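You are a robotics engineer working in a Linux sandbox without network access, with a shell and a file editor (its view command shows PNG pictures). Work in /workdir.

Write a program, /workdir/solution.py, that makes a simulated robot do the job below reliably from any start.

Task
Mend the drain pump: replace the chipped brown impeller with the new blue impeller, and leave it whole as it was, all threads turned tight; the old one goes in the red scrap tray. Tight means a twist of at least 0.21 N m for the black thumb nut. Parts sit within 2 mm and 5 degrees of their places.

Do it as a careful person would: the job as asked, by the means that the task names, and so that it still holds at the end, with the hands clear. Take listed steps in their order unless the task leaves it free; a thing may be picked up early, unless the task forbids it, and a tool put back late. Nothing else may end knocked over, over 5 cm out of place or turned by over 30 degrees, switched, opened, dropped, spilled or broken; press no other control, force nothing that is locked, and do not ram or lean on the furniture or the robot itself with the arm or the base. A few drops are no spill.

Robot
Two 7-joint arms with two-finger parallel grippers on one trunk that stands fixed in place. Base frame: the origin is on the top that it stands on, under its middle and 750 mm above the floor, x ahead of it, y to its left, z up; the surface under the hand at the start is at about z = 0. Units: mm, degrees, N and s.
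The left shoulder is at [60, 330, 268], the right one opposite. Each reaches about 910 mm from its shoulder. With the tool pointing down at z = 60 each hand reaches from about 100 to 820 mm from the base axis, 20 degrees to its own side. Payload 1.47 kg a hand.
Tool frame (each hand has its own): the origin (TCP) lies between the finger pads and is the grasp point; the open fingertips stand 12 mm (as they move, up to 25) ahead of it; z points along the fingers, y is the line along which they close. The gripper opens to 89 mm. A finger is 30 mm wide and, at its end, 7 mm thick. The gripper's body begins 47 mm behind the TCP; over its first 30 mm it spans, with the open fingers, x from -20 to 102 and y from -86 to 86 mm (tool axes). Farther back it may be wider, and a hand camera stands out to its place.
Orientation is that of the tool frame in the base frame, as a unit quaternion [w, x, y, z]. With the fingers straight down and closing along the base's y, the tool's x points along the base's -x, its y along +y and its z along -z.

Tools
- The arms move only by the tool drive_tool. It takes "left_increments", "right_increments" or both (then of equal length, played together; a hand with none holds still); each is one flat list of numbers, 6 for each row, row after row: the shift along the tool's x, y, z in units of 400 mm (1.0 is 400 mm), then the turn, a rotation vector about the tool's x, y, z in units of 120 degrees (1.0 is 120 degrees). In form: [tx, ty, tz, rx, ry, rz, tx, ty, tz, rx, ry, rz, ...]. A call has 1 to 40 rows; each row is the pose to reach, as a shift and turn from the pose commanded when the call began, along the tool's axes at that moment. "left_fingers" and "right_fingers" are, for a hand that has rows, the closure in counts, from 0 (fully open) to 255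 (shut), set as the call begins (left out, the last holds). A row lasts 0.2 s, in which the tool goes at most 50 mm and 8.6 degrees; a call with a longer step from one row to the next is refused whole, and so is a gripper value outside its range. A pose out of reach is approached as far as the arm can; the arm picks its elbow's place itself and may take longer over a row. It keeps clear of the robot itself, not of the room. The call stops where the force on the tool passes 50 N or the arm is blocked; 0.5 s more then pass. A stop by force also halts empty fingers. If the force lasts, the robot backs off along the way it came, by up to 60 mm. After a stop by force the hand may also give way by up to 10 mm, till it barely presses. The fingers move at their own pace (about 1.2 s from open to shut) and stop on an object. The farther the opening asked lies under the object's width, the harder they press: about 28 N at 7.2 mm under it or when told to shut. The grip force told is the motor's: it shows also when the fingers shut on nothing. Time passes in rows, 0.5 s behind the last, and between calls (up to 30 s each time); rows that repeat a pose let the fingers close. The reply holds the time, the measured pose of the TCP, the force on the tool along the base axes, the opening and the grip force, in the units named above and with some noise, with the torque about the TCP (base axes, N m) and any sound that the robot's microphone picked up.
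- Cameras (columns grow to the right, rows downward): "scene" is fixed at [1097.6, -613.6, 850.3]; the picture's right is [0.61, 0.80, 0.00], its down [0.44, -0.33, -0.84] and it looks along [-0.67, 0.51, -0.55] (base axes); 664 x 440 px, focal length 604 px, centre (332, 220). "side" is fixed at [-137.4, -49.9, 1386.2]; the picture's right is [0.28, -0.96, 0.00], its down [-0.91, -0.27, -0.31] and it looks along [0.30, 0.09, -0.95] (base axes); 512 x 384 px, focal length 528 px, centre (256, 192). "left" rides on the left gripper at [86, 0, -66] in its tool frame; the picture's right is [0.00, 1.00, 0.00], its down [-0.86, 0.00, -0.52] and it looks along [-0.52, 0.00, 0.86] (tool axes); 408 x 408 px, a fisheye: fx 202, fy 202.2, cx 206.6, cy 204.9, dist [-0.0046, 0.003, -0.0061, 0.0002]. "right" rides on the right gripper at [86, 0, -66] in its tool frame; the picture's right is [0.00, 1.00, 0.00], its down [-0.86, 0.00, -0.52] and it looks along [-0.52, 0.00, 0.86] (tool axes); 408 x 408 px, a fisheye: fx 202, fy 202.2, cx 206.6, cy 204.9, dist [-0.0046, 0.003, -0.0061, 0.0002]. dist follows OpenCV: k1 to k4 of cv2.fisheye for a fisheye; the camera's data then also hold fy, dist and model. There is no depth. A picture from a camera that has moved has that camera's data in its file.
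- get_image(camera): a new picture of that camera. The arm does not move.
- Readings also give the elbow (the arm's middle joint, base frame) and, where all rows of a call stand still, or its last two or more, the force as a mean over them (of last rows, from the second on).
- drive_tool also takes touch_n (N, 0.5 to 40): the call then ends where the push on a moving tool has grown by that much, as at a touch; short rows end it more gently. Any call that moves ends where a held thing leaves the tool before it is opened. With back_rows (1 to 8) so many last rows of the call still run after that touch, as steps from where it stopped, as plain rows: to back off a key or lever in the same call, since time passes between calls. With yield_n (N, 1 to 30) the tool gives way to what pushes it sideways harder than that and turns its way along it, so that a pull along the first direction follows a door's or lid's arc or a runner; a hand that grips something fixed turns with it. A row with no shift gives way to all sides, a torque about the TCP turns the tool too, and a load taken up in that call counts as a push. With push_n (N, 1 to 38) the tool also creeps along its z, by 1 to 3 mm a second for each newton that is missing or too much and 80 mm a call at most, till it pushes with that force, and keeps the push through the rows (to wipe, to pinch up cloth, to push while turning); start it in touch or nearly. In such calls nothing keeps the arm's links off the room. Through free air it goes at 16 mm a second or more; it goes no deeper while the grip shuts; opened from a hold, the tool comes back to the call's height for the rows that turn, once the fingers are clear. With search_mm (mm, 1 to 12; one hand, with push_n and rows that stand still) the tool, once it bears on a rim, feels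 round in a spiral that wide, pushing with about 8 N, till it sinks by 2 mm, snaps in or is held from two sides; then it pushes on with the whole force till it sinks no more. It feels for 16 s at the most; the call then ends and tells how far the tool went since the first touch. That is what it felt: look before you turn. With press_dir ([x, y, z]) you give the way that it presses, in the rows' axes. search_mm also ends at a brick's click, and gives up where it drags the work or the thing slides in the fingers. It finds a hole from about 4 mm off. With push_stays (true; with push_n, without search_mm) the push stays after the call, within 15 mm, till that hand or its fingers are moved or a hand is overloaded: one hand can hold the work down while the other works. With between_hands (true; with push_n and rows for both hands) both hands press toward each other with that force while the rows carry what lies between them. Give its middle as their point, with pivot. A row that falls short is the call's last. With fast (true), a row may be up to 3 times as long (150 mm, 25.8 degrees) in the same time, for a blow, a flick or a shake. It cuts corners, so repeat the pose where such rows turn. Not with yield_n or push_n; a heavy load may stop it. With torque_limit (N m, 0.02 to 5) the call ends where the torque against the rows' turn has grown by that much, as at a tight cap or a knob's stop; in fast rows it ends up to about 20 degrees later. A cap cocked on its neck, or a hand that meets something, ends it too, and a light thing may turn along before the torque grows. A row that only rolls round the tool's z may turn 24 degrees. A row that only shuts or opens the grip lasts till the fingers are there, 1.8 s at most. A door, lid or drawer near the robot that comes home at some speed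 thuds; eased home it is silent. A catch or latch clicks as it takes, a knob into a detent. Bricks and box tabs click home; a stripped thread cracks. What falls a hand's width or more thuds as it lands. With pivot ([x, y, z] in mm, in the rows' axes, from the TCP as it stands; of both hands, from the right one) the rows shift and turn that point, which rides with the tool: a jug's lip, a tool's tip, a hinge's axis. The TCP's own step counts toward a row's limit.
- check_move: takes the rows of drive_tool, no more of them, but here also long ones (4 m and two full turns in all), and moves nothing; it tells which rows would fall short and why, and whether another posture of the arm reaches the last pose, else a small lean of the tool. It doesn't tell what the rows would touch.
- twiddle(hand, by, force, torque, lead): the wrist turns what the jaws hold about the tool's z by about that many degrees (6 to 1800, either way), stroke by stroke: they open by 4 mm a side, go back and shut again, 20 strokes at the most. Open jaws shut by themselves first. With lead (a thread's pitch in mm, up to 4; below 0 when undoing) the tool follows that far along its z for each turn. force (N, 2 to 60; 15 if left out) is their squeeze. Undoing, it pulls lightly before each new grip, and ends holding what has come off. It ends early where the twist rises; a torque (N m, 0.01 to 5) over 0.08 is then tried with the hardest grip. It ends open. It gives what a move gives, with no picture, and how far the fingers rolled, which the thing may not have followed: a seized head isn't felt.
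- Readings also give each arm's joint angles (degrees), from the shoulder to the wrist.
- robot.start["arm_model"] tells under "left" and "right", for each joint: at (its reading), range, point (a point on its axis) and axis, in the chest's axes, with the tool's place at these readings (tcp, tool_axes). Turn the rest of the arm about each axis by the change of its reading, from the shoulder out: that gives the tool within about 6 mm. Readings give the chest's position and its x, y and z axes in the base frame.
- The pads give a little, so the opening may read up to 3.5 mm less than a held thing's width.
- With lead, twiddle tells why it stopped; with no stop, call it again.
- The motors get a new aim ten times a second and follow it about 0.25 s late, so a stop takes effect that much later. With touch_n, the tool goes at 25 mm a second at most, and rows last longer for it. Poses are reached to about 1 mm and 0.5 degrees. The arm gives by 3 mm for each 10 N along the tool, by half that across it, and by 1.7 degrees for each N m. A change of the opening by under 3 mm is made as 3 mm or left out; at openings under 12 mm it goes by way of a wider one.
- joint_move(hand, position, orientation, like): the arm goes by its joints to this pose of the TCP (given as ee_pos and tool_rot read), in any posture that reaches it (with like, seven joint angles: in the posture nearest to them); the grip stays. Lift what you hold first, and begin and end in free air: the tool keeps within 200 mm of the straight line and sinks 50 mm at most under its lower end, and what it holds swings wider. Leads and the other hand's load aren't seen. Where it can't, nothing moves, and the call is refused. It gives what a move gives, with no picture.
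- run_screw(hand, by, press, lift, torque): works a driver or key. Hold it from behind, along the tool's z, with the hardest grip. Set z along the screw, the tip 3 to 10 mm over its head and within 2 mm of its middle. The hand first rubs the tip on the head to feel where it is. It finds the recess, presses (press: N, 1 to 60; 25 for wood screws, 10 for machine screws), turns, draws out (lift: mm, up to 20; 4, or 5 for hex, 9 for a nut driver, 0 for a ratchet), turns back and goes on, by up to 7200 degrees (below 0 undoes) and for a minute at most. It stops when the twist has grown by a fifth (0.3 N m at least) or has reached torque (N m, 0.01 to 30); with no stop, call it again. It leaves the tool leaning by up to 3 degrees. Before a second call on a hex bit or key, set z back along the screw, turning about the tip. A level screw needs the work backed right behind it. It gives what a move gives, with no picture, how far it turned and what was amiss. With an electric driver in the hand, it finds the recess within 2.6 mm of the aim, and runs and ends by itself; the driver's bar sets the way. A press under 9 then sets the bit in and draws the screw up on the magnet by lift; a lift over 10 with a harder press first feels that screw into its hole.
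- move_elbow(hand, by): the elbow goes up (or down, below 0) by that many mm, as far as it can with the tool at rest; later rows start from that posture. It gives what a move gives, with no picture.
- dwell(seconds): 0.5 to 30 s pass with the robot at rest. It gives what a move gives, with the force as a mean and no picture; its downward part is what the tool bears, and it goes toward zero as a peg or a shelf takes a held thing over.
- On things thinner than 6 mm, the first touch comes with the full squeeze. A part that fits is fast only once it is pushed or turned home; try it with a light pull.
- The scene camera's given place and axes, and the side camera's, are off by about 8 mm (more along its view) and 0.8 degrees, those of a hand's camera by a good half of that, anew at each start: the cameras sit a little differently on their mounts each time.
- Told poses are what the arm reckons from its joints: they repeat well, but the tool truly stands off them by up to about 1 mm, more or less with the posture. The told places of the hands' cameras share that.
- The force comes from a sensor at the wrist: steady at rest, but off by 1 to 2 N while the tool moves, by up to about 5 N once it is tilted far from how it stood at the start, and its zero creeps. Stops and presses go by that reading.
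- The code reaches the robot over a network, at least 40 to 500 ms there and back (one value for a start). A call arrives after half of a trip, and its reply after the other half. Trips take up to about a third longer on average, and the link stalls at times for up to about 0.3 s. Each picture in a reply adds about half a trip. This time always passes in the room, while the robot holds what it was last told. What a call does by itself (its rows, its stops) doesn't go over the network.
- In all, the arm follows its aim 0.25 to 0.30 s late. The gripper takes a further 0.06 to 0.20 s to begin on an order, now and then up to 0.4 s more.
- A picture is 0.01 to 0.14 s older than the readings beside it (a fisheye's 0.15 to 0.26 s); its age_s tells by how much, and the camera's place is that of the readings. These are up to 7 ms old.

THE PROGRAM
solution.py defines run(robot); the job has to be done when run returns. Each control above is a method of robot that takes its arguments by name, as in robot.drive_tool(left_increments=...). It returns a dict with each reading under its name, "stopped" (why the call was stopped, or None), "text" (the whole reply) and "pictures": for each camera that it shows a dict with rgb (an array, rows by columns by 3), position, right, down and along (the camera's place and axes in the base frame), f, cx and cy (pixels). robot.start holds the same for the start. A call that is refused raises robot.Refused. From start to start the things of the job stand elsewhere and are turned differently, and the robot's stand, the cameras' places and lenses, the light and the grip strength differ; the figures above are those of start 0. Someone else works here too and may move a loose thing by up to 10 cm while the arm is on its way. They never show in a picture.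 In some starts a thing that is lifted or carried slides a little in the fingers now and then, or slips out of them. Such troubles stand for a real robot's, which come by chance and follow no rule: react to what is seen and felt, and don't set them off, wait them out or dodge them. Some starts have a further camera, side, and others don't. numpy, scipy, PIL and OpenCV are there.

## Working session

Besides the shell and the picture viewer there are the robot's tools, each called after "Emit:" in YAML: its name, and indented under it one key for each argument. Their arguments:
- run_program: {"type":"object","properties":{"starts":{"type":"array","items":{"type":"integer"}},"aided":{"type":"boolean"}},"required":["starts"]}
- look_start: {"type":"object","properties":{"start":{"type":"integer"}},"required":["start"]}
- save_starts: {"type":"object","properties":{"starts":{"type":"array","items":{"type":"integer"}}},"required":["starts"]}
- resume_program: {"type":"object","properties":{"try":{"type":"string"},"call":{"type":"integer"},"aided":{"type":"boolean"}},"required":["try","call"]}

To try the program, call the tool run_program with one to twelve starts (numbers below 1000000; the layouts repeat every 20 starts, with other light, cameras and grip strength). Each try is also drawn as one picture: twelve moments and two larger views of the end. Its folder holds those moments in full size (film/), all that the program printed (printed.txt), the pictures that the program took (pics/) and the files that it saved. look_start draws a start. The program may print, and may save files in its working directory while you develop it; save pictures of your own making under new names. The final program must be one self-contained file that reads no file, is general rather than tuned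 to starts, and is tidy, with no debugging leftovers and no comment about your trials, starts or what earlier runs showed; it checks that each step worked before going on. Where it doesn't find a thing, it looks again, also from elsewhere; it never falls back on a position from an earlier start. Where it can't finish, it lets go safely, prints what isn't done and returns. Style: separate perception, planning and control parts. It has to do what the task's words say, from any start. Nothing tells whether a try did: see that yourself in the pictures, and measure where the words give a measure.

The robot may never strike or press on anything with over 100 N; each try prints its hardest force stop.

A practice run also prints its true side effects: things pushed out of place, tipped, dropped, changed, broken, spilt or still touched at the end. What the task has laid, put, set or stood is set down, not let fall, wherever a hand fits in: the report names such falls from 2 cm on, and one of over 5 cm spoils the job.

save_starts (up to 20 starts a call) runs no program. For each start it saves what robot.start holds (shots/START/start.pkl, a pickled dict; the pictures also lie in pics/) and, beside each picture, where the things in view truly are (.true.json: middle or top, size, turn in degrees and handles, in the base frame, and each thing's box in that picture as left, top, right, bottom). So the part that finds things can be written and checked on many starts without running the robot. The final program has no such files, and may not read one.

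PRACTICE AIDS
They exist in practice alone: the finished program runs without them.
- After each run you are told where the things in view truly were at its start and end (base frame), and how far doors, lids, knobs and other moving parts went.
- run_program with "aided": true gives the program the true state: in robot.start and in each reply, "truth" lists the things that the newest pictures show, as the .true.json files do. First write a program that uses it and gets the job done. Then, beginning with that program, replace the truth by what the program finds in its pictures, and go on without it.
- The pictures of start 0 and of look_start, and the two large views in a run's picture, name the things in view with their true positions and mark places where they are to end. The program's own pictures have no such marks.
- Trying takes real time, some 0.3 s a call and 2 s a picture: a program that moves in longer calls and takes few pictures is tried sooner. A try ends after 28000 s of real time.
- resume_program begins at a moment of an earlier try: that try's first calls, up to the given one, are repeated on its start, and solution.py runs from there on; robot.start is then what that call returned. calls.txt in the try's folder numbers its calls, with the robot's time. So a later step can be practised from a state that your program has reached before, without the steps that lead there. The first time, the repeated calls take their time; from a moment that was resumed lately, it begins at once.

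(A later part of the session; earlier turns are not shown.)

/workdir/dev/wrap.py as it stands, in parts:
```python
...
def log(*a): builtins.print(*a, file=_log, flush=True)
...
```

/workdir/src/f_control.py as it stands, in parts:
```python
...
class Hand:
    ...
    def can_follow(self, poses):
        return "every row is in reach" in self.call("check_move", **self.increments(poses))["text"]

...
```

Emit:
run_program:
  starts: [0,8,1,2,3,5,6,7,9,10,11,12]
  aided: true

```text
start 0: the program ran to its end; ended at 889 s after 266 calls; force stops 0; side effects: dp scrap was pushed out of place; picture: runs/015_start0/film.png
truly, at the start (base frame, mm): pump motor middle [260.0, -135.0, 59.0], turned -94.0 degrees; new blue impeller middle [274.0, 43.0, 18.0], turned 172.0 degrees; pump cover middle [246.0, -132.0, 98.0], turned -94.0 degrees; black thumb nut middle [263.0, -78.0, 114.0], turned -94.0 degrees; black thumb nut middle [256.0, -187.0, 114.0], turned -94.0 degrees; scrap top [259.0, 316.0, 4.0], turned -79.0 degrees; drain pump leaflet middle [560.0, 100.0, 133.0], turned -90.0 degrees; bagged beige trousers middle [352.0, -523.0, 29.0], turned -103.0 degrees; open laundry bag middle [365.0, -527.0, 21.0]; folded sarong middle [353.0, -524.0, 9.0], turned -103.0 degrees; perfume spray bottle middle [629.0, -257.0, 29.0], turned 173.0 degrees; pump parts board middle [258.0, 82.0, 4.0], turned -78.0 degrees; paper slip middle [624.0, -420.0, 1.0], its own corners [[616.0, -378.0, 0.0], [588.0, -443.0, 0.0], [632.0, -462.0, 0.0], [660.0, -398.0, 0.0]], 100% lying open; perfume bottle trigger middle [662.0, -188.0, 29.0], turned to -0.0 degrees (shut 0.0, open 16.0); folded sweater middle [811.0, -532.0, 129.0], turned -97.0 degrees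; red scrap tray middle [259.0, 316.0, 15.0], turned -79.0 degrees
truly, at the end (base frame, mm): pump motor middle [260.0, -136.0, 59.0], turned -94.0 degrees; new blue impeller middle [270.0, 75.0, 18.0], turned 156.0 degrees; pump cover middle [126.0, -134.0, 26.0], turned -87.0 degrees; black thumb nut middle [379.0, -91.0, 9.0], turned -127.0 degrees; black thumb nut middle [145.0, 45.0, 9.0], turned -115.0 degrees; chipped brown impeller middle [375.0, -181.0, 10.0], turned -178.0 degrees; scrap top [308.0, 187.0, 4.0], turned -94.0 degrees; red scrap tray middle [308.0, 187.0, 15.0], turned -94.0 degrees; drain pump leaflet middle [560.0, 100.0, 133.0], turned -90.0 degrees; pump parts board middle [261.0, 35.0, 4.0], turned -94.0 degrees; bagged beige trousers middle [352.0, -523.0, 29.0], turned -103.0 degrees; open laundry bag middle [365.0, -527.0, 21.0]; folded sarong middle [353.0, -524.0, 9.0], turned -103.0 degrees
truly, parts that move: perfume bottle trigger turns from 0 (shut) to 16 (open) degrees: -0 at the start, -0 to -0 on the way, -0 at the end
Trying to put the brown impeller in the scrap tray: the brown impeller didn't come to rest at the height of the ground.
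Trying to put the brown impeller in the scrap tray: the left hand didn't get where it should (it fell short).
Trying to put the brown impeller in the scrap tray: the left hand didn't get where it should (None).
Trying to put the brown impeller in the scrap tray: the left hand didn't get where it should (it fell short).
Trying to put the brown impeller in the scrap tray: the brown impeller didn't come to rest at the height of the ground.
Trying to put the brown impeller in the scrap tray: the left hand didn't get where it should (it fell short).
Trying to put the brown impeller in the scrap tray: the brown impeller didn't come to rest at the height of the ground.
Trying to put the brown impeller in the scrap tray: the brown impeller didn't come to rest at the height of the ground.
Trying to take the hands clear: the brown impeller didn't come to rest at the height of the ground.
Trying to take the hands clear: the left hand didn't get where it should (it fell short).
Trying to take the hands clear: the left hand didn't get where it should (None).
Not done: put the brown impeller in the scrap tray; fit the blue impeller; put the cover back; screw on the first thumb nut; screw on the second thumb nut; check that the first thumb nut is still tight

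start 8: the program ran to its end; ended at 1441 s after 489 calls; force stops 0; side effects: none; picture: runs/015_start8/film.png
truly, at the start (base frame, mm): pump motor middle [162.0, -151.0, 59.0], turned -141.0 degrees; new blue impeller middle [213.0, 33.0, 18.0], turned 53.0 degrees; pump cover middle [155.0, -139.0, 98.0], turned -141.0 degrees; black thumb nut middle [207.0, -115.0, 114.0], turned -141.0 degrees; black thumb nut middle [121.0, -184.0, 114.0], turned -141.0 degrees; chipped brown impeller middle [162.0, -151.0, 82.0], turned -141.0 degrees; scrap top [217.0, 294.0, 4.0], turned -87.0 degrees; drain pump leaflet middle [504.0, 97.0, 133.0], turned -88.0 degrees; bagged beige trousers middle [302.0, -523.0, 29.0], turned -103.0 degrees; open laundry bag middle [315.0, -527.0, 21.0]; folded sarong middle [303.0, -524.0, 9.0], turned -103.0 degrees; perfume bottle trigger middle [612.0, -188.0, 29.0], turned to -0.0 degrees (shut 0.0, open 16.0); pump parts board middle [235.0, 107.0, 4.0], turned -87.0 degrees; paper slip middle [574.0, -420.0, 1.0], its own corners [[566.0, -379.0, 0.0], [538.0, -443.0, 0.0], [582.0, -462.0, 0.0], [610.0, -398.0, 0.0]], 100% lying open; perfume spray bottle middle [579.0, -257.0, 29.0], turned 173.0 degrees; folded t-shirt middle [813.0, 172.0, 93.0], turned -87.0 degrees
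truly, at the end (base frame, mm): pump motor middle [161.0, -151.0, 59.0], turned -141.0 degrees; new blue impeller middle [213.0, 33.0, 18.0], turned 53.0 degrees; pump cover middle [291.0, -243.0, 26.0], turned -143.0 degrees; black thumb nut middle [235.0, 120.0, 17.0], turned -143.0 degrees; black thumb nut middle [267.0, -45.0, 9.0], turned -45.0 degrees; chipped brown impeller middle [-49.0, -181.0, 10.0], turned -98.0 degrees; scrap top [217.0, 294.0, 4.0], turned -87.0 degrees; drain pump leaflet middle [504.0, 97.0, 133.0], turned -88.0 degrees; pump parts board middle [235.0, 107.0, 4.0], turned -87.0 degrees; red scrap tray middle [217.0, 294.0, 15.0], turned -87.0 degrees; bagged beige trousers middle [302.0, -523.0, 29.0], turned -103.0 degrees; open laundry bag middle [315.0, -527.0, 21.0]; folded sarong middle [303.0, -524.0, 9.0], turned -103.0 degrees
truly, parts that move: perfume bottle trigger turns from 0 (shut) to 16 (open) degrees: -0 at the start, -0 to -0 on the way, -0 at the end
Trying to put the brown impeller in the scrap tray: the hand can't get at a place to put it down.
Trying to put the brown impeller in the scrap tray: the brown impeller no longer lies where it was seen.
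Trying to put the brown impeller in the scrap tray: the hand can't get at a place to put it down.
Trying to put the brown impeller in the scrap tray: the hand can't get at a place to put it down.
Trying to put the brown impeller in the scrap tray: the hand can't get at a place to put it down.
Trying to put the brown impeller in the scrap tray: the hand can't get at a place to put it down.
Trying to put the brown impeller in the scrap tray: the hand can't get at a place to put it down.
Trying to put the brown impeller in the scrap tray: the hand can't get at a place to put it down.
Not done: put the brown impeller in the scrap tray; fit the blue impeller; put the cover back; screw on the first thumb nut; screw on the second thumb nut; check that the first thumb nut is still tight

start 1: the program ran to its end; ended at 1122 s after 316 calls; force stops 0; side effects: none; picture: runs/015_start1/film.png
truly, at the start (base frame, mm): pump motor middle [218.0, -201.0, 59.0], turned -35.0 degrees; new blue impeller middle [242.0, 74.0, 18.0], turned 22.0 degrees; pump cover middle [208.0, -210.0, 98.0], turned -35.0 degrees; black thumb nut middle [170.0, -168.0, 114.0], turned -35.0 degrees; black thumb nut middle [260.0, -230.0, 114.0], turned -35.0 degrees; scrap top [267.0, 269.0, 4.0], turned -86.0 degrees; drain pump leaflet middle [550.0, 90.0, 133.0], turned -90.0 degrees; pump parts board middle [299.0, 49.0, 4.0], turned -80.0 degrees; bagged beige trousers middle [352.0, -573.0, 29.0], turned -103.0 degrees; open laundry bag middle [365.0, -577.0, 21.0]; folded sarong middle [353.0, -574.0, 9.0], turned -103.0 degrees; perfume bottle trigger middle [662.0, -238.0, 29.0], turned to -0.0 degrees (shut 0.0, open 16.0); perfume spray bottle middle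 [629.0, -307.0, 29.0], turned 173.0 degrees; red scrap tray middle [267.0, 269.0, 15.0], turned -86.0 degrees; paper slip middle [624.0, -470.0, 1.0], its own corners [[616.0, -429.0, 0.0], [588.0, -493.0, 0.0], [632.0, -512.0, 0.0], [660.0, -448.0, 0.0]], 100% lying open
truly, at the end (base frame, mm): pump motor middle [212.0, -202.0, 59.0], turned -39.0 degrees; new blue impeller middle [212.0, -203.0, 82.0], turned -39.0 degrees; pump cover middle [201.0, -211.0, 98.0], turned -39.0 degrees; black thumb nut middle [166.0, -166.0, 114.0], turned -73.0 degrees; black thumb nut middle [252.0, -235.0, 114.0], turned -49.0 degrees; chipped brown impeller middle [266.0, 271.0, 14.0], turned -135.0 degrees; scrap top [267.0, 269.0, 4.0], turned -86.0 degrees; drain pump leaflet middle [550.0, 90.0, 133.0], turned -90.0 degrees; pump parts board middle [299.0, 49.0, 4.0], turned -80.0 degrees; red scrap tray middle [267.0, 269.0, 15.0], turned -86.0 degrees; bagged beige trousers middle [352.0, -573.0, 29.0], turned -103.0 degrees; open laundry bag middle [365.0, -577.0, 21.0]; folded sarong middle [353.0, -574.0, 9.0], turned -103.0 degrees
truly, parts that move: perfume bottle trigger turns from 0 (shut) to 16 (open) degrees: -0 at the start, -0 to -0 on the way, -0 at the end
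The pump is mended.

start 2: the program ran to its end; ended at 1225 s after 338 calls; force stops 0; side effects: none; picture: runs/015_start2/film.png
truly, at the start (base frame, mm): pump motor middle [288.0, -138.0, 59.0], turned -45.0 degrees; new blue impeller middle [334.0, 47.0, 18.0], turned -136.0 degrees; pump cover middle [276.0, -146.0, 98.0], turned -45.0 degrees; black thumb nut middle [247.0, -97.0, 114.0], turned -45.0 degrees; black thumb nut middle [325.0, -175.0, 114.0], turned -45.0 degrees; chipped brown impeller middle [288.0, -138.0, 82.0], turned -45.0 degrees; scrap top [256.0, 318.0, 4.0], turned -88.0 degrees; drain pump leaflet middle [546.0, 103.0, 133.0], turned -87.0 degrees; pump parts board middle [302.0, 93.0, 4.0], turned -100.0 degrees; red scrap tray middle [256.0, 318.0, 15.0], turned -88.0 degrees
truly, at the end (base frame, mm): pump motor middle [285.0, -138.0, 59.0], turned -47.0 degrees; new blue impeller middle [285.0, -138.0, 82.0], turned 133.0 degrees; pump cover middle [274.0, -146.0, 98.0], turned -47.0 degrees; black thumb nut middle [246.0, -96.0, 114.0], turned -76.0 degrees; black thumb nut middle [321.0, -176.0, 114.0], turned -101.0 degrees; chipped brown impeller middle [256.0, 319.0, 14.0], turned -150.0 degrees; scrap top [256.0, 318.0, 4.0], turned -88.0 degrees; drain pump leaflet middle [546.0, 103.0, 133.0], turned -87.0 degrees; pump parts board middle [302.0, 93.0, 4.0], turned -100.0 degrees; red scrap tray middle [256.0, 318.0, 15.0], turned -88.0 degrees; bagged beige trousers middle [352.0, -523.0, 29.0], turned -103.0 degrees; open laundry bag middle [365.0, -527.0, 21.0]; folded sarong middle [353.0, -524.0, 9.0], turned -103.0 degrees
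truly, parts that move: perfume bottle trigger turns from 0 (shut) to 16 (open) degrees: -0 at the start, -0 to -0 on the way, -0 at the end
Trying to fit the blue impeller: the hand can't get at the place of the blue impeller.
The pump is mended.

start 3: the program ran to its end; ended at 1289 s after 505 calls; force stops 0; side effects: none; picture: runs/015_start3/film.png
truly, at the start (base frame, mm): pump motor middle [328.0, -230.0, 59.0], turned -144.0 degrees; new blue impeller middle [250.0, 26.0, 18.0], turned 130.0 degrees; pump cover middle [323.0, -217.0, 98.0], turned -144.0 degrees; black thumb nut middle [375.0, -196.0, 114.0], turned -144.0 degrees; black thumb nut middle [286.0, -260.0, 114.0], turned -144.0 degrees; scrap top [262.0, 258.0, 4.0], turned -78.0 degrees; bagged beige trousers middle [352.0, -573.0, 29.0], turned -103.0 degrees; open laundry bag middle [365.0, -577.0, 21.0]; folded sarong middle [353.0, -574.0, 9.0], turned -103.0 degrees; paper slip middle [624.0, -470.0, 1.0], its own corners [[616.0, -429.0, 0.0], [588.0, -493.0, 0.0], [632.0, -512.0, 0.0], [660.0, -448.0, 0.0]], 100% lying open; perfume spray bottle middle [629.0, -307.0, 29.0], turned 173.0 degrees; pump parts board middle [246.0, 22.0, 4.0], turned -82.0 degrees; drain pump leaflet middle [564.0, 76.0, 133.0], turned -90.0 degrees; folded sweater middle [811.0, -583.0, 129.0], turned -97.0 degrees; perfume bottle trigger middle [662.0, -238.0, 29.0], turned to -0.0 degrees (shut 0.0, open 16.0); folded shirt middle [820.0, -558.0, 101.0], turned -92.0 degrees
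truly, at the end (base frame, mm): pump motor middle [326.0, -227.0, 59.0], turned -147.0 degrees; new blue impeller middle [326.0, -227.0, 88.0], turned -57.0 degrees; pump cover middle [141.0, -143.0, 26.0], turned 156.0 degrees; black thumb nut middle [388.0, -79.0, 9.0], turned 168.0 degrees; black thumb nut middle [238.0, -125.0, 9.0], turned -149.0 degrees; chipped brown impeller middle [262.0, 258.0, 14.0], turned 45.0 degrees; scrap top [262.0, 258.0, 4.0], turned -78.0 degrees; red scrap tray middle [262.0, 258.0, 15.0], turned -78.0 degrees; pump parts board middle [246.0, 22.0, 4.0], turned -82.0 degrees; bagged beige trousers middle [352.0, -573.0, 29.0], turned -103.0 degrees; drain pump leaflet middle [591.0, 75.0, 133.0], turned -84.0 degrees; open laundry bag middle [365.0, -577.0, 21.0]; folded sarong middle [353.0, -574.0, 9.0], turned -103.0 degrees
truly, parts that move: perfume bottle trigger turns from 0 (shut) to 16 (open) degrees: -0 at the start, -0 to -0 on the way, -0 at the end
Trying to fit the blue impeller: the hand can't get at the blue impeller.
Trying to fit the blue impeller: the hand can't get at the blue impeller.
Trying to fit the blue impeller: the blue impeller stood 6.7 mm above its seat.
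Trying to fit the blue impeller: the blue impeller slipped out of the fingers.
Trying to fit the blue impeller: the hand can't get at the blue impeller.
Trying to fit the blue impeller: the blue impeller stood 6.0 mm above its seat.
Trying to fit the blue impeller: the hand can't get at the blue impeller.
Trying to fit the blue impeller: the hand can't get at the blue impeller.
Not done: fit the blue impeller; put the cover back; screw on the first thumb nut; screw on the second thumb nut; check that the first thumb nut is still tight

start 5: the program ran to its end; ended at 1167 s after 328 calls; force stops 0; side effects: none; picture: runs/015_start5/film.png
truly, at the start (base frame, mm): pump motor middle [246.0, -156.0, 59.0], turned -26.0 degrees; new blue impeller middle [292.0, 130.0, 18.0], turned -112.0 degrees; pump cover middle [238.0, -167.0, 98.0], turned -26.0 degrees; black thumb nut middle [194.0, -131.0, 114.0], turned -26.0 degrees; black thumb nut middle [293.0, -179.0, 114.0], turned -26.0 degrees; chipped brown impeller middle [246.0, -156.0, 82.0], turned -26.0 degrees; scrap top [317.0, 304.0, 4.0], turned -107.0 degrees; drain pump leaflet middle [597.0, 123.0, 133.0], turned -94.0 degrees; pump parts board middle [348.0, 104.0, 4.0], turned -85.0 degrees; bagged beige trousers middle [402.0, -523.0, 29.0], turned -103.0 degrees; open laundry bag middle [415.0, -527.0, 21.0]; red scrap tray middle [317.0, 304.0, 15.0], turned -107.0 degrees; folded sarong middle [403.0, -524.0, 9.0], turned -103.0 degrees
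truly, at the end (base frame, mm): pump motor middle [246.0, -155.0, 59.0], turned -26.0 degrees; new blue impeller middle [246.0, -156.0, 82.0], turned 154.0 degrees; pump cover middle [237.0, -167.0, 98.0], turned -26.0 degrees; black thumb nut middle [194.0, -130.0, 114.0], turned -77.0 degrees; black thumb nut middle [293.0, -178.0, 114.0], turned -87.0 degrees; chipped brown impeller middle [318.0, 306.0, 14.0], turned -165.0 degrees; scrap top [317.0, 304.0, 4.0], turned -107.0 degrees; pump parts board middle [348.0, 104.0, 4.0], turned -85.0 degrees; drain pump leaflet middle [597.0, 123.0, 133.0], turned -94.0 degrees; red scrap tray middle [317.0, 304.0, 15.0], turned -107.0 degrees; bagged beige trousers middle [402.0, -523.0, 29.0], turned -103.0 degrees; open laundry bag middle [415.0, -527.0, 21.0]; folded sarong middle [403.0, -524.0, 9.0], turned -103.0 degrees
truly, parts that move: perfume bottle trigger turns from 0 (shut) to 16 (open) degrees: -0 at the start, -0 to -0 on the way, -0 at the end
The pump is mended.

start 6: the program ran to its end; ended at 1405 s after 384 calls; force stops 0; side effects: none; picture: runs/015_start6/film.png
truly, at the start (base frame, mm): pump motor middle [223.0, -248.0, 59.0], turned -73.0 degrees; new blue impeller middle [325.0, -33.0, 18.0], turned 151.0 degrees; pump cover middle [209.0, -249.0, 98.0], turned -73.0 degrees; black thumb nut middle [206.0, -193.0, 114.0], turned -73.0 degrees; black thumb nut middle [238.0, -298.0, 114.0], turned -73.0 degrees; chipped brown impeller middle [223.0, -248.0, 82.0], turned -73.0 degrees; scrap top [264.0, 251.0, 4.0], turned -91.0 degrees; bagged beige trousers middle [352.0, -573.0, 29.0], turned -103.0 degrees; open laundry bag middle [365.0, -577.0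, 21.0]; folded sarong middle [353.0, -574.0, 9.0], turned -103.0 degrees; pump parts board middle [301.0, 29.0, 4.0], turned -100.0 degrees; drain pump leaflet middle [541.0, 107.0, 133.0], turned -93.0 degrees; paper slip middle [624.0, -470.0, 1.0], its own corners [[616.0, -429.0, 0.0], [588.0, -493.0, 0.0], [632.0, -512.0, 0.0], [660.0, -448.0, 0.0]], 100% lying open; perfume spray bottle middle [629.0, -307.0, 29.0], turned 173.0 degrees
truly, at the end (base frame, mm): pump motor middle [222.0, -248.0, 59.0], turned -73.0 degrees; new blue impeller middle [222.0, -248.0, 82.0], turned 17.0 degrees; pump cover middle [209.0, -249.0, 98.0], turned -72.0 degrees; black thumb nut middle [205.0, -192.0, 114.0], turned -90.0 degrees; black thumb nut middle [238.0, -297.0, 114.0], turned 149.0 degrees; chipped brown impeller middle [264.0, 250.0, 14.0], turned -164.0 degrees; scrap top [264.0, 251.0, 4.0], turned -91.0 degrees; drain pump leaflet middle [541.0, 107.0, 133.0], turned -93.0 degrees; pump parts board middle [301.0, 29.0, 4.0], turned -100.0 degrees; red scrap tray middle [264.0, 251.0, 15.0], turned -91.0 degrees; bagged beige trousers middle [352.0, -573.0, 29.0], turned -103.0 degrees; open laundry bag middle [365.0, -577.0, 21.0]; folded sarong middle [353.0, -574.0, 9.0], turned -103.0 degrees
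truly, parts that move: perfume bottle trigger turns from 0 (shut) to 16 (open) degrees: -0 at the start, -0 to -0 on the way, -0 at the end
Trying to take off the cover: the cover slipped out of the fingers.
Trying to put the brown impeller in the scrap tray: the brown impeller slipped out of the fingers.
The pump is mended.

start 7: the program ran to its end; ended at 1197 s after 305 calls; force stops 0; side effects: none; picture: runs/015_start7/film.png
truly, at the start (base frame, mm): pump motor middle [179.0, -165.0, 59.0], turned -89.0 degrees; new blue impeller middle [200.0, 4.0, 18.0], turned 159.0 degrees; pump cover middle [166.0, -163.0, 98.0], turned -89.0 degrees; black thumb nut middle [178.0, -107.0, 114.0], turned -89.0 degrees; black thumb nut middle [180.0, -217.0, 114.0], turned -89.0 degrees; chipped brown impeller middle [179.0, -165.0, 82.0], turned -89.0 degrees; scrap top [208.0, 242.0, 4.0], turned -95.0 degrees; bagged beige trousers middle [302.0, -573.0, 29.0], turned -103.0 degrees; drain pump leaflet middle [490.0, 93.0, 133.0], turned -88.0 degrees; open laundry bag middle [315.0, -577.0, 21.0]; folded sarong middle [303.0, -574.0, 9.0], turned -103.0 degrees; paper slip middle [574.0, -470.0, 1.0], its own corners [[566.0, -428.0, 0.0], [538.0, -493.0, 0.0], [582.0, -512.0, 0.0], [610.0, -448.0, 0.0]], 100% lying open; perfume spray bottle middle [579.0, -307.0, 29.0], turned 173.0 degrees; folded sweater middle [761.0, -582.0, 129.0], turned -97.0 degrees; perfume bottle trigger middle [612.0, -238.0, 29.0], turned to -0.0 degrees (shut 0.0, open 16.0); folded shirt middle [770.0, -558.0, 101.0], turned -92.0 degrees
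truly, at the end (base frame, mm): pump motor middle [179.0, -165.0, 59.0], turned -89.0 degrees; new blue impeller middle [180.0, -165.0, 82.0], turned 91.0 degrees; pump cover middle [166.0, -162.0, 98.0], turned -89.0 degrees; black thumb nut middle [178.0, -107.0, 114.0], turned -156.0 degrees; black thumb nut middle [180.0, -217.0, 114.0], turned 169.0 degrees; chipped brown impeller middle [209.0, 241.0, 14.0], turned -145.0 degrees; scrap top [208.0, 242.0, 4.0], turned -95.0 degrees; drain pump leaflet middle [490.0, 93.0, 133.0], turned -88.0 degrees; pump parts board middle [212.0, 53.0, 4.0], turned -87.0 degrees; bagged beige trousers middle [302.0, -573.0, 29.0], turned -103.0 degrees; red scrap tray middle [208.0, 242.0, 15.0], turned -95.0 degrees; open laundry bag middle [315.0, -577.0, 21.0]; folded sarong middle [303.0, -574.0, 9.0], turned -103.0 degrees
truly, parts that move: perfume bottle trigger turns from 0 (shut) to 16 (open) degrees: -0 at the start, -0 to -0 on the way, -0 at the end
The pump is mended.

start 9: the program ran to its end; ended at 1404 s after 430 calls; force stops 0; side effects: none; picture: runs/015_start9/film.png
truly, at the start (base frame, mm): pump motor middle [337.0, -180.0, 59.0], turned -121.0 degrees; new blue impeller middle [293.0, 85.0, 18.0], turned -156.0 degrees; pump cover middle [327.0, -171.0, 98.0], turned -121.0 degrees; black thumb nut middle [367.0, -130.0, 114.0], turned -121.0 degrees; black thumb nut middle [310.0, -225.0, 114.0], turned -121.0 degrees; scrap top [298.0, 274.0, 4.0], turned -79.0 degrees; drain pump leaflet middle [609.0, 92.0, 133.0], turned -88.0 degrees; pump parts board middle [335.0, 83.0, 4.0], turned -87.0 degrees; bagged beige trousers middle [402.0, -523.0, 29.0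], turned -103.0 degrees; open laundry bag middle [415.0, -527.0, 21.0]; folded sarong middle [403.0, -524.0, 9.0], turned -103.0 degrees; perfume spray bottle middle [679.0, -257.0, 29.0], turned 173.0 degrees; red scrap tray middle [298.0, 274.0, 15.0], turned -79.0 degrees; paper slip middle [674.0, -420.0, 1.0], its own corners [[666.0, -378.0, 0.0], [638.0, -443.0, 0.0], [682.0, -462.0, 0.0], [710.0, -398.0, 0.0]], 100% lying open
truly, at the end (base frame, mm): pump motor middle [336.0, -179.0, 59.0], turned -120.0 degrees; new blue impeller middle [336.0, -179.0, 82.0], turned -120.0 degrees; pump cover middle [326.0, -170.0, 98.0], turned -120.0 degrees; black thumb nut middle [366.0, -129.0, 114.0], turned 134.0 degrees; black thumb nut middle [310.0, -224.0, 114.0], turned 125.0 degrees; chipped brown impeller middle [298.0, 274.0, 14.0], turned -150.0 degrees; scrap top [298.0, 274.0, 4.0], turned -79.0 degrees; pump parts board middle [335.0, 83.0, 4.0], turned -87.0 degrees; red scrap tray middle [298.0, 274.0, 15.0], turned -79.0 degrees; bagged beige trousers middle [402.0, -523.0, 29.0], turned -103.0 degrees; drain pump leaflet middle [642.0, 87.0, 133.0], turned -82.0 degrees; open laundry bag middle [415.0, -527.0, 21.0]; folded sarong middle [403.0, -524.0, 9.0], turned -103.0 degrees
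truly, parts that move: perfume bottle trigger turns from 0 (shut) to 16 (open) degrees: -0 at the start, -0 to -0 on the way, -0 at the end
Trying to find the pump, the board and the tray: the pump, the board or the tray is not to be seen.
Trying to find the pump, the board and the tray: the left hand didn't get where it should (None).
Trying to find the pump, the board and the tray: the hand can't look at the pump from enough sides.
Trying to find the pump, the board and the tray: the hand can't look at the pump from enough sides.
Trying to put the brown impeller in the scrap tray: the hand can't get at the brown impeller.
Trying to put the brown impeller in the scrap tray: the hand can't get at the brown impeller.
The pump is mended.

start 10: the program ran to its end; ended at 1279 s after 331 calls; force stops 0; side effects: none; picture: runs/015_start10/film.png
truly, at the start (base frame, mm): pump motor middle [334.0, -239.0, 59.0], turned -103.0 degrees; new blue impeller middle [258.0, 16.0, 18.0], turned -13.0 degrees; pump cover middle [322.0, -233.0, 98.0], turned -103.0 degrees; black thumb nut middle [347.0, -182.0, 114.0], turned -103.0 degrees; black thumb nut middle [323.0, -290.0, 114.0], turned -103.0 degrees; scrap top [249.0, 243.0, 4.0], turned -96.0 degrees; drain pump leaflet middle [544.0, 58.0, 133.0], turned -84.0 degrees; bagged beige trousers middle [352.0, -573.0, 29.0], turned -103.0 degrees; open laundry bag middle [365.0, -577.0, 21.0]; folded sarong middle [353.0, -574.0, 9.0], turned -103.0 degrees; pump parts board middle [261.0, 49.0, 4.0], turned -86.0 degrees; perfume spray bottle middle [629.0, -307.0, 29.0], turned 173.0 degrees; paper slip middle [624.0, -470.0, 1.0], its own corners [[616.0, -428.0, 0.0], [588.0, -493.0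, 0.0], [632.0, -512.0, 0.0], [660.0, -448.0, 0.0]], 100% lying open; perfume bottle trigger middle [662.0, -238.0, 29.0], turned to -0.0 degrees (shut 0.0, open 16.0)
truly, at the end (base frame, mm): pump motor middle [325.0, -238.0, 59.0], turned -104.0 degrees; new blue impeller middle [325.0, -239.0, 82.0], turned 76.0 degrees; pump cover middle [313.0, -232.0, 98.0], turned -104.0 degrees; black thumb nut middle [339.0, -182.0, 114.0], turned -10.0 degrees; black thumb nut middle [313.0, -289.0, 114.0], turned -36.0 degrees; scrap top [249.0, 243.0, 4.0], turned -96.0 degrees; drain pump leaflet middle [544.0, 58.0, 133.0], turned -84.0 degrees; pump parts board middle [261.0, 49.0, 4.0], turned -86.0 degrees; red scrap tray middle [249.0, 243.0, 15.0], turned -96.0 degrees; bagged beige trousers middle [352.0, -573.0, 29.0], turned -103.0 degrees; open laundry bag middle [365.0, -577.0, 21.0]; folded sarong middle [353.0, -574.0, 9.0], turned -103.0 degrees
truly, parts that move: perfume bottle trigger turns from 0 (shut) to 16 (open) degrees: -0 at the start, -0 to -0 on the way, -0 at the end
The pump is mended.

start 11: the program ran to its end; ended at 1122 s after 310 calls; force stops 0; side effects: none; picture: runs/015_start11/film.png
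truly, at the start (base frame, mm): pump motor middle [276.0, -202.0, 59.0], turned -110.0 degrees; new blue impeller middle [247.0, 9.0, 18.0], turned 132.0 degrees; pump cover middle [265.0, -195.0, 98.0], turned -110.0 degrees; black thumb nut middle [296.0, -148.0, 114.0], turned -110.0 degrees; black thumb nut middle [259.0, -251.0, 114.0], turned -110.0 degrees; chipped brown impeller middle [276.0, -202.0, 82.0], turned -110.0 degrees; scrap top [302.0, 269.0, 4.0], turned -90.0 degrees; drain pump leaflet middle [590.0, 98.0, 133.0], turned -90.0 degrees; pump parts board middle [342.0, 87.0, 4.0], turned -91.0 degrees; bagged beige trousers middle [402.0, -523.0, 29.0], turned -103.0 degrees; open laundry bag middle [415.0, -527.0, 21.0]; folded sarong middle [403.0, -524.0, 9.0], turned -103.0 degrees
truly, at the end (base frame, mm): pump motor middle [276.0, -201.0, 59.0], turned -110.0 degrees; new blue impeller middle [276.0, -202.0, 82.0], turned 160.0 degrees; pump cover middle [265.0, -194.0, 98.0], turned -110.0 degrees; black thumb nut middle [296.0, -147.0, 114.0], turned 176.0 degrees; black thumb nut middle [258.0, -250.0, 114.0], turned -52.0 degrees; chipped brown impeller middle [302.0, 269.0, 14.0], turned -135.0 degrees; scrap top [302.0, 269.0, 4.0], turned -90.0 degrees; pump parts board middle [342.0, 87.0, 4.0], turned -91.0 degrees; red scrap tray middle [302.0, 269.0, 15.0], turned -90.0 degrees; drain pump leaflet middle [590.0, 98.0, 133.0], turned -90.0 degrees; bagged beige trousers middle [402.0, -523.0, 29.0], turned -103.0 degrees; open laundry bag middle [415.0, -527.0, 21.0]; folded sarong middle [403.0, -524.0, 9.0], turned -103.0 degrees
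truly, parts that move: perfume bottle trigger turns from 0 (shut) to 16 (open) degrees: -0 at the start, -0 to -0 on the way, -0 at the end
The pump is mended.

start 12: the program ran to its end; ended at 1272 s after 340 calls; force stops 0; side effects: none; picture: runs/015_start12/film.png
truly, at the start (base frame, mm): pump motor middle [283.0, -192.0, 59.0], turned -76.0 degrees; new blue impeller middle [203.0, -29.0, 18.0], turned -66.0 degrees; pump cover middle [269.0, -193.0, 98.0], turned -76.0 degrees; black thumb nut middle [269.0, -136.0, 114.0], turned -75.0 degrees; black thumb nut middle [296.0, -243.0, 114.0], turned -75.0 degrees; scrap top [245.0, 230.0, 4.0], turned -98.0 degrees; drain pump leaflet middle [543.0, 64.0, 133.0], turned -93.0 degrees; bagged beige trousers middle [352.0, -573.0, 29.0], turned -103.0 degrees; open laundry bag middle [365.0, -577.0, 21.0]; folded sarong middle [353.0, -574.0, 9.0], turned -103.0 degrees; pump parts board middle [293.0, 30.0, 4.0], turned -101.0 degrees; paper slip middle [624.0, -470.0, 1.0], its own corners [[616.0, -428.0, 0.0], [588.0, -493.0, 0.0], [632.0, -512.0, 0.0], [660.0, -448.0, 0.0]], 100% lying open; perfume spray bottle middle [629.0, -307.0, 29.0], turned 173.0 degrees; perfume bottle trigger middle [662.0, -238.0, 29.0], turned to -0.0 degrees (shut 0.0, open 16.0); red scrap tray middle [245.0, 230.0, 15.0], turned -98.0 degrees; folded sweater middle [811.0, -582.0, 129.0], turned -97.0 degrees
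truly, at the end (base frame, mm): pump motor middle [283.0, -192.0, 59.0], turned -76.0 degrees; new blue impeller middle [284.0, -192.0, 82.0], turned -166.0 degrees; pump cover middle [270.0, -193.0, 98.0], turned -76.0 degrees; black thumb nut middle [269.0, -136.0, 114.0], turned -89.0 degrees; black thumb nut middle [296.0, -243.0, 114.0], turned 165.0 degrees; chipped brown impeller middle [246.0, 230.0, 14.0], turned -140.0 degrees; scrap top [245.0, 230.0, 4.0], turned -98.0 degrees; drain pump leaflet middle [543.0, 64.0, 133.0], turned -93.0 degrees; red scrap tray middle [245.0, 230.0, 15.0], turned -98.0 degrees; pump parts board middle [293.0, 30.0, 4.0], turned -101.0 degrees; bagged beige trousers middle [352.0, -573.0, 29.0], turned -103.0 degrees; open laundry bag middle [365.0, -577.0, 21.0]; folded sarong middle [353.0, -574.0, 9.0], turned -103.0 degrees
truly, parts that move: perfume bottle trigger turns from 0 (shut) to 16 (open) degrees: -0 at the start, -0 to -0 on the way, -0 at the end
Trying to fit the blue impeller: the blue impeller slipped out of the fingers.
The pump is mended.
```

```bash
cd /workdir; cat > dev/lg.sh <<'EOF'
#!/bin/bash
# lg.sh run from to : log lines between call numbers, without passing checks
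awk -v a=$2 -v b=$3 '/^#[0-9]+/{n=substr($1,2)+0} n>=a&&n<=b' /workdir/runs/$1/log.txt | grep -v "every row is in reach" | sed -e 's/left_fingers/fg/; s/touch_n/tn/; s/ Tz -\?[0-9.]*//; s/; the commanded pose is now the measured one//' | cut -c1-${4:-200}
EOF
chmod +x dev/lg.sh; grep -E '^(==|!!)' runs/015_start9/log.txt | cut -c1-150; dev/lg.sh 015_start9 1 45 230
```

```text
== make room for the left arm #0 w0
== find the pump, the board and the tray #4 w8
!! #14 Trying to find the pump, the board and the tray: the pump, the board or the tray is not to be seen.
!! #23 Trying to find the pump, the board and the tray: the left hand didn't get where it should (None).
!! #37 Trying to find the pump, the board and the tray: the hand can't look at the pump from enough sides.
!! #55 Trying to find the pump, the board and the tray: the hand can't look at the pump from enough sides.
== find the blue impeller #78 w214
== take off the first thumb nut #88 w229
== take off the second thumb nut #117 w616
== take off the cover #146 w933
== put the brown impeller in the scrap tray #163 w967
!! #175 Trying to put the brown impeller in the scrap tray: the hand can't get at the brown impeller.
!! #201 Trying to put the brown impeller in the scrap tray: the hand can't get at the brown impeller.
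== fit the blue impeller #256 w1166
== put the cover back #291 w1220
== screw on the first thumb nut #316 w1260
== screw on the second thumb nut #372 w1593
== check that the first thumb nut is still tight #420 w1936
== take the hands clear #429 w1973
!! #430 The pump is mended.
#1 t2 w1 drive R5  -> [416.6 -344.0 420.0] y0.0 t180.0 F [-0.4, -0.6, -0.1] op 89.0 J7 159  
#2 t6 w3 drive R16 right_fingers=216.0 -> [330.2 -660.2 420.2] y111.4 t179.7 F [-0.2, -0.3, 0.0] op 13.1 J7 18  
#3 t8 w5 drive L9  -> [329.7 140.0 340.1] y0.1 t180.0 F [0.2, 0.0, 0.0] op 89.0 J7 -146  
#4 t12 w8 joint R0 position=[326.0, -755.0, 347.0] like=[115.0, -20.0, -172.0, 70.0, 0.0, 105.0, 0.0] -> [326.6 -754.9 347.1] y122.4 t164.9 F [-1.0, -0.7, -0.3] op 13.1 J7 3  
== find the pump, the board and the tray #4 w8
#5 t15 w11 drive L12  -> [299.2 -109.9 310.3] y0.1 t180.0 F [0.0, -0.1, 0.2] op 89.0 J7 -117  
#6 pic0 motor 337,-180,59 -121 0; blue 293,85,18 -156 0; cover 327,-171,98 -121 0; nut 367,-130,114 -121 0; nut 310,-225,114 -121 0
#7 t18 w14 drive L11  -> [300.4 130.5 309.8] y0.1 t180.0 F [0.0, -0.2, 0.2] op 89.0 J7 -143  
#8 pic1 motor 337,-180,59 -121 0; blue 293,85,18 -156 0; cover 327,-171,98 -121 0; nut 367,-130,114 -121 0; nut 310,-225,114 -121 0
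  * find_pump None 2.1s
  * find_rectangle wood[330.2 81.2 0.0] y92.6 t0.0ag 0.79 0.87 0.1s
  * find_rectangle red[293.7 272.7 0.0] y100.5 t0.0ag 0.55 0.71 0.1s
#9 t25 w25 drive L14  -> [249.4 -199.8 310.4] y0.1 t180.0 F [0.0, 0.0, -0.1] op 89.0 J7 -103  
#10 pic2 motor 337,-180,59 -121 0; blue 293,85,18 -156 0; cover 327,-171,98 -121 0; nut 367,-130,114 -121 0; nut 310,-225,114 -121 0
  * find_pump None 1.7s
  * find_rectangle wood[330.2 81.2 0.0] y92.6 t0.0ag 0.79 0.87 0.68 0.2s
  * find_rectangle red[293.7 272.7 0.0] y100.5 t0.0ag 0.55 0.71 0.52 0.2s
#11 t31 w33 drive L16  -> [260.9 210.3 310.0] y0.1 t180.0 F [-0.1, -0.1, 0.0] op 89.0 J7 -148  
#12 pic3 motor 337,-180,59 -121 0; blue 293,85,18 -156 0; cover 327,-171,98 -121 0; nut 367,-130,114 -121 0; nut 310,-225,114 -121 0
  * find_pump None 3.4s
  * find_rectangle wood[330.2 81.2 0.0] y92.6 t0.0ag 0.79 0.87 0.68 0.72 0.2s
  * find_rectangle red[293.7 272.7 0.0] y100.5 t0.0ag 0.55 0.71 0.52 0.55 0.2s
#13 t39 w49 drive L12  -> [379.7 -0.8 310.3] y-0.3 t179.9 F [0.1, -0.1, 0.1] op 89.0 J7 -134  
#14 pic4 motor 337,-180,59 -121 0; blue 293,85,18 -156 0; cover 327,-171,98 -121 0; nut 367,-130,114 -121 0; nut 310,-225,114 -121 0
  * find_pump None 4.5s
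  * find_rectangle wood[330.7 81.1 0.0] y92.6 t0.0ag 0.80 0.85 0.71 0.70 0.90 0.2s
  * find_rectangle red[293.7 272.7 0.0] y100.5 t0.0ag 0.55 0.71 0.52 0.55 0.62 0.3s
!! #14 Trying to find the pump, the board and the tray: the pump, the board or the tray is not to be seen.
#15 t48 w61 drive L11 tn=12.0 -> [379.7 -0.5 360.0] y-0.3 t179.9 F [0.0, 0.0, 0.1] op 89.0 J7 -134  
#16 t50 w63 drive L10  -> [299.7 -110.1 310.7] y-0.3 t179.9 F [0.1, 0.1, 0.2] op 89.0 J7 -117  
#17 pic5 motor 337,-180,59 -121 0; blue 293,85,18 -156 0; cover 327,-171,98 -121 0; nut 367,-130,114 -121 0; nut 310,-225,114 -121 0
#18 t54 w67 drive L12  -> [299.8 129.4 310.0] y0.1 t179.8 F [-0.2, 0.0, 0.1] op 89.0 J7 -142  
#19 pic6 motor 337,-180,59 -121 0; blue 293,85,18 -156 0; cover 327,-171,98 -121 0; nut 367,-130,114 -121 0; nut 310,-225,114 -121 0
  * find_pump [605.6 -69.8 0.0] y-12.2 t0.0ag 0.34 0.48 2.5s
  * find_rectangle wood[330.9 82.2 0.0] y92.8 t0.0ag 0.86 0.76 0.1s
  * find_rectangle red[293.8 272.7 0.0] y100.5 t0.0ag 0.56 0.70 0.1s
#21 t62 w77 drive L20  -> [595.9 -11.7 168.5] y110.4 t179.8 F [-1.4, 0.6, 2.1] op 89.6 J7 -36  
#22 t64 w81 drive L5  -> [633.8 -28.6 177.0] y124.2 t178.7 F [-6.5, 3.4, 11.6] op 88.0 J7 -24  
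#23 t65 w86 drive L3  -> [632.4 -29.6 175.4] y124.1 t178.5 F [-9.1, 3.4, 19.3] op 88.0 J7 -24  
!! #23 Trying to find the pump, the board and the tray: the left hand didn't get where it should (None).
#24 t68 w91 drive L10 tn=12.0 -> [630.4 -28.3 209.6] y123.2 t178.8 F [-1.6, 0.0, 0.4] op 89.0 J7 -25  
#25 t73 w95 drive L20  -> [307.6 -101.7 291.4] y0.8 t177.2 F [0.3, 0.1, 0.0] op 89.0 J7 -119  
#26 t74 w96 drive L4  -> [303.0 -102.7 309.8] y-0.8 t177.2 F [0.0, 0.0, 0.0] op 89.0 J7 -120  
#27 t76 w97 drive L3  -> [299.7 -110.6 310.7] y-0.2 t180.0 F [0.0, 0.1, 0.2] op 89.0 J7 -117  
#28 pic7 motor 337,-180,59 -121 0; blue 293,85,18 -156 0; cover 327,-171,98 -121 0; nut 367,-130,114 -121 0; nut 310,-225,114 -121 0
#29 t79 w100 drive L12  -> [299.8 130.0 310.3] y-0.2 t180.0 F [0.1, -0.3, 0.1] op 89.0 J7 -144  
#30 pic8 motor 337,-180,59 -121 0; blue 293,85,18 -156 0; cover 327,-171,98 -121 0; nut 367,-130,114 -121 0; nut 310,-225,114 -121 0
  * find_pump [707.4 -52.2 0.0] y102.9 t0.0ag 0.41 0.34 1.5s
  * find_rectangle wood[331.1 82.2 0.0] y92.8 t0.0ag 0.86 0.73 0.1s
  * find_rectangle red[294.0 272.5 0.0] y100.6 t0.0ag 0.57 0.71 0.1s
#31 check l 24 left hand would fall short: row 21, 22, 23, 24 (row 21: the arm is stretched; short by 18.0 mm and 5.0 degrees; no clear posture reaches the last pose from here; it does with the tool turned by [-3.0, -30.0, 0.0] de
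#32 check l 17 left hand would fall short: row 15, 16, 17 (row 15: joint 7 at its end (1 is at the shoulder); short by 11.0 mm and 122.0 degrees; no clear posture reaches the last pose from here; it does with the tool turned by [-
#33 check l 19 left hand would fall short: row 14, 15, 16, 17, 18, 19 (row 14: joint 7 at its end (1 is at the shoulder); short by 8.0 mm and 107.0 degrees; another posture of the arm reaches the last pose)
#34 check l 22 left hand would fall short: row 14, 15, 16, 17, 18, 19, 20, 21, 22 (row 14: joint 7 at its end (1 is at the shoulder); short by 9.0 mm and 113.0 degrees; no clear posture reaches the last pose from here)
#35 check l 18 left hand would fall short: row 14, 15, 16, 17, 18 (row 14: joint 7 at its end (1 is at the shoulder); short by 10.0 mm and 115.0 degrees; no clear posture reaches the last pose from here; it does with the tool turn
#36 check l 29 left hand would fall short: row 24, 25, 26, 27, 28, 29 (row 24: the arm is stretched; short by 11.0 mm and 4.0 degrees; no clear posture reaches the last pose from here; it does with the tool turned by [-5.0, -30.0,
#37 check l 21 left hand would fall short: row 14, 15, 16, 17, 18, 19, 20, 21 (row 14: joint 7 at its end (1 is at the shoulder); short by 8.0 mm and 106.0 degrees; no clear posture reaches the last pose from here; it does with th
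  * follow_pump [720.3 -50.1 0.0] y99.1 t0.0ag 0.48 0.1s
  * follow_pump None 0.1s
!! #37 Trying to find the pump, the board and the tray: the hand can't look at the pump from enough sides.
#38 t85 w111 drive L10 tn=12.0 -> [299.5 129.9 359.4] y-0.2 t179.9 F [0.0, 0.0, -0.1] op 89.0 J7 -143  
#39 t89 w113 drive L12  -> [300.4 -110.1 310.0] y0.3 t179.8 F [0.1, 0.0, 0.0] op 89.0 J7 -116  
#40 pic9 motor 337,-180,59 -121 0; blue 293,85,18 -156 0; cover 327,-171,98 -121 0; nut 367,-130,114 -121 0; nut 310,-225,114 -121 0
#41 t92 w116 drive L12  -> [300.5 129.8 309.3] y0.2 t180.0 F [0.0, 0.0, 0.1] op 89.0 J7 -144  
#42 pic10 motor 337,-180,59 -121 0; blue 293,85,18 -156 0; cover 327,-171,98 -121 0; nut 367,-130,114 -121 0; nut 310,-225,114 -121 0
  * find_pump None 1.0s
  * find_rectangle wood[331.2 82.0 0.0] y92.7 t0.0ag 0.87 0.79 0.1s
  * find_rectangle red[293.9 272.8 0.0] y100.8 t0.0ag 0.55 0.71 0.1s
#43 t97 w121 drive L14  -> [250.2 -200.1 310.3] y0.2 t179.9 F [0.1, 0.0, 0.1] op 89.0 J7 -103  
#44 pic11 motor 337,-180,59 -121 0; blue 293,85,18 -156 0; cover 327,-171,98 -121 0; nut 367,-130,114 -121 0; nut 310,-225,114 -121 0
  * find_pump None 0.9s
  * find_rectangle wood[331.2 82.0 0.0] y92.7 t0.0ag 0.87 0.79 0.73 0.2s
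  * find_rectangle red[293.9 272.8 0.0] y100.8 t0.0ag 0.55 0.71 0.53 0.2s
#45 t103 w128 drive L16  -> [260.0 209.5 310.0] y-0.3 t179.9 F [0.3, -0.1, 0.0] op 89.0 J7 -149  
```

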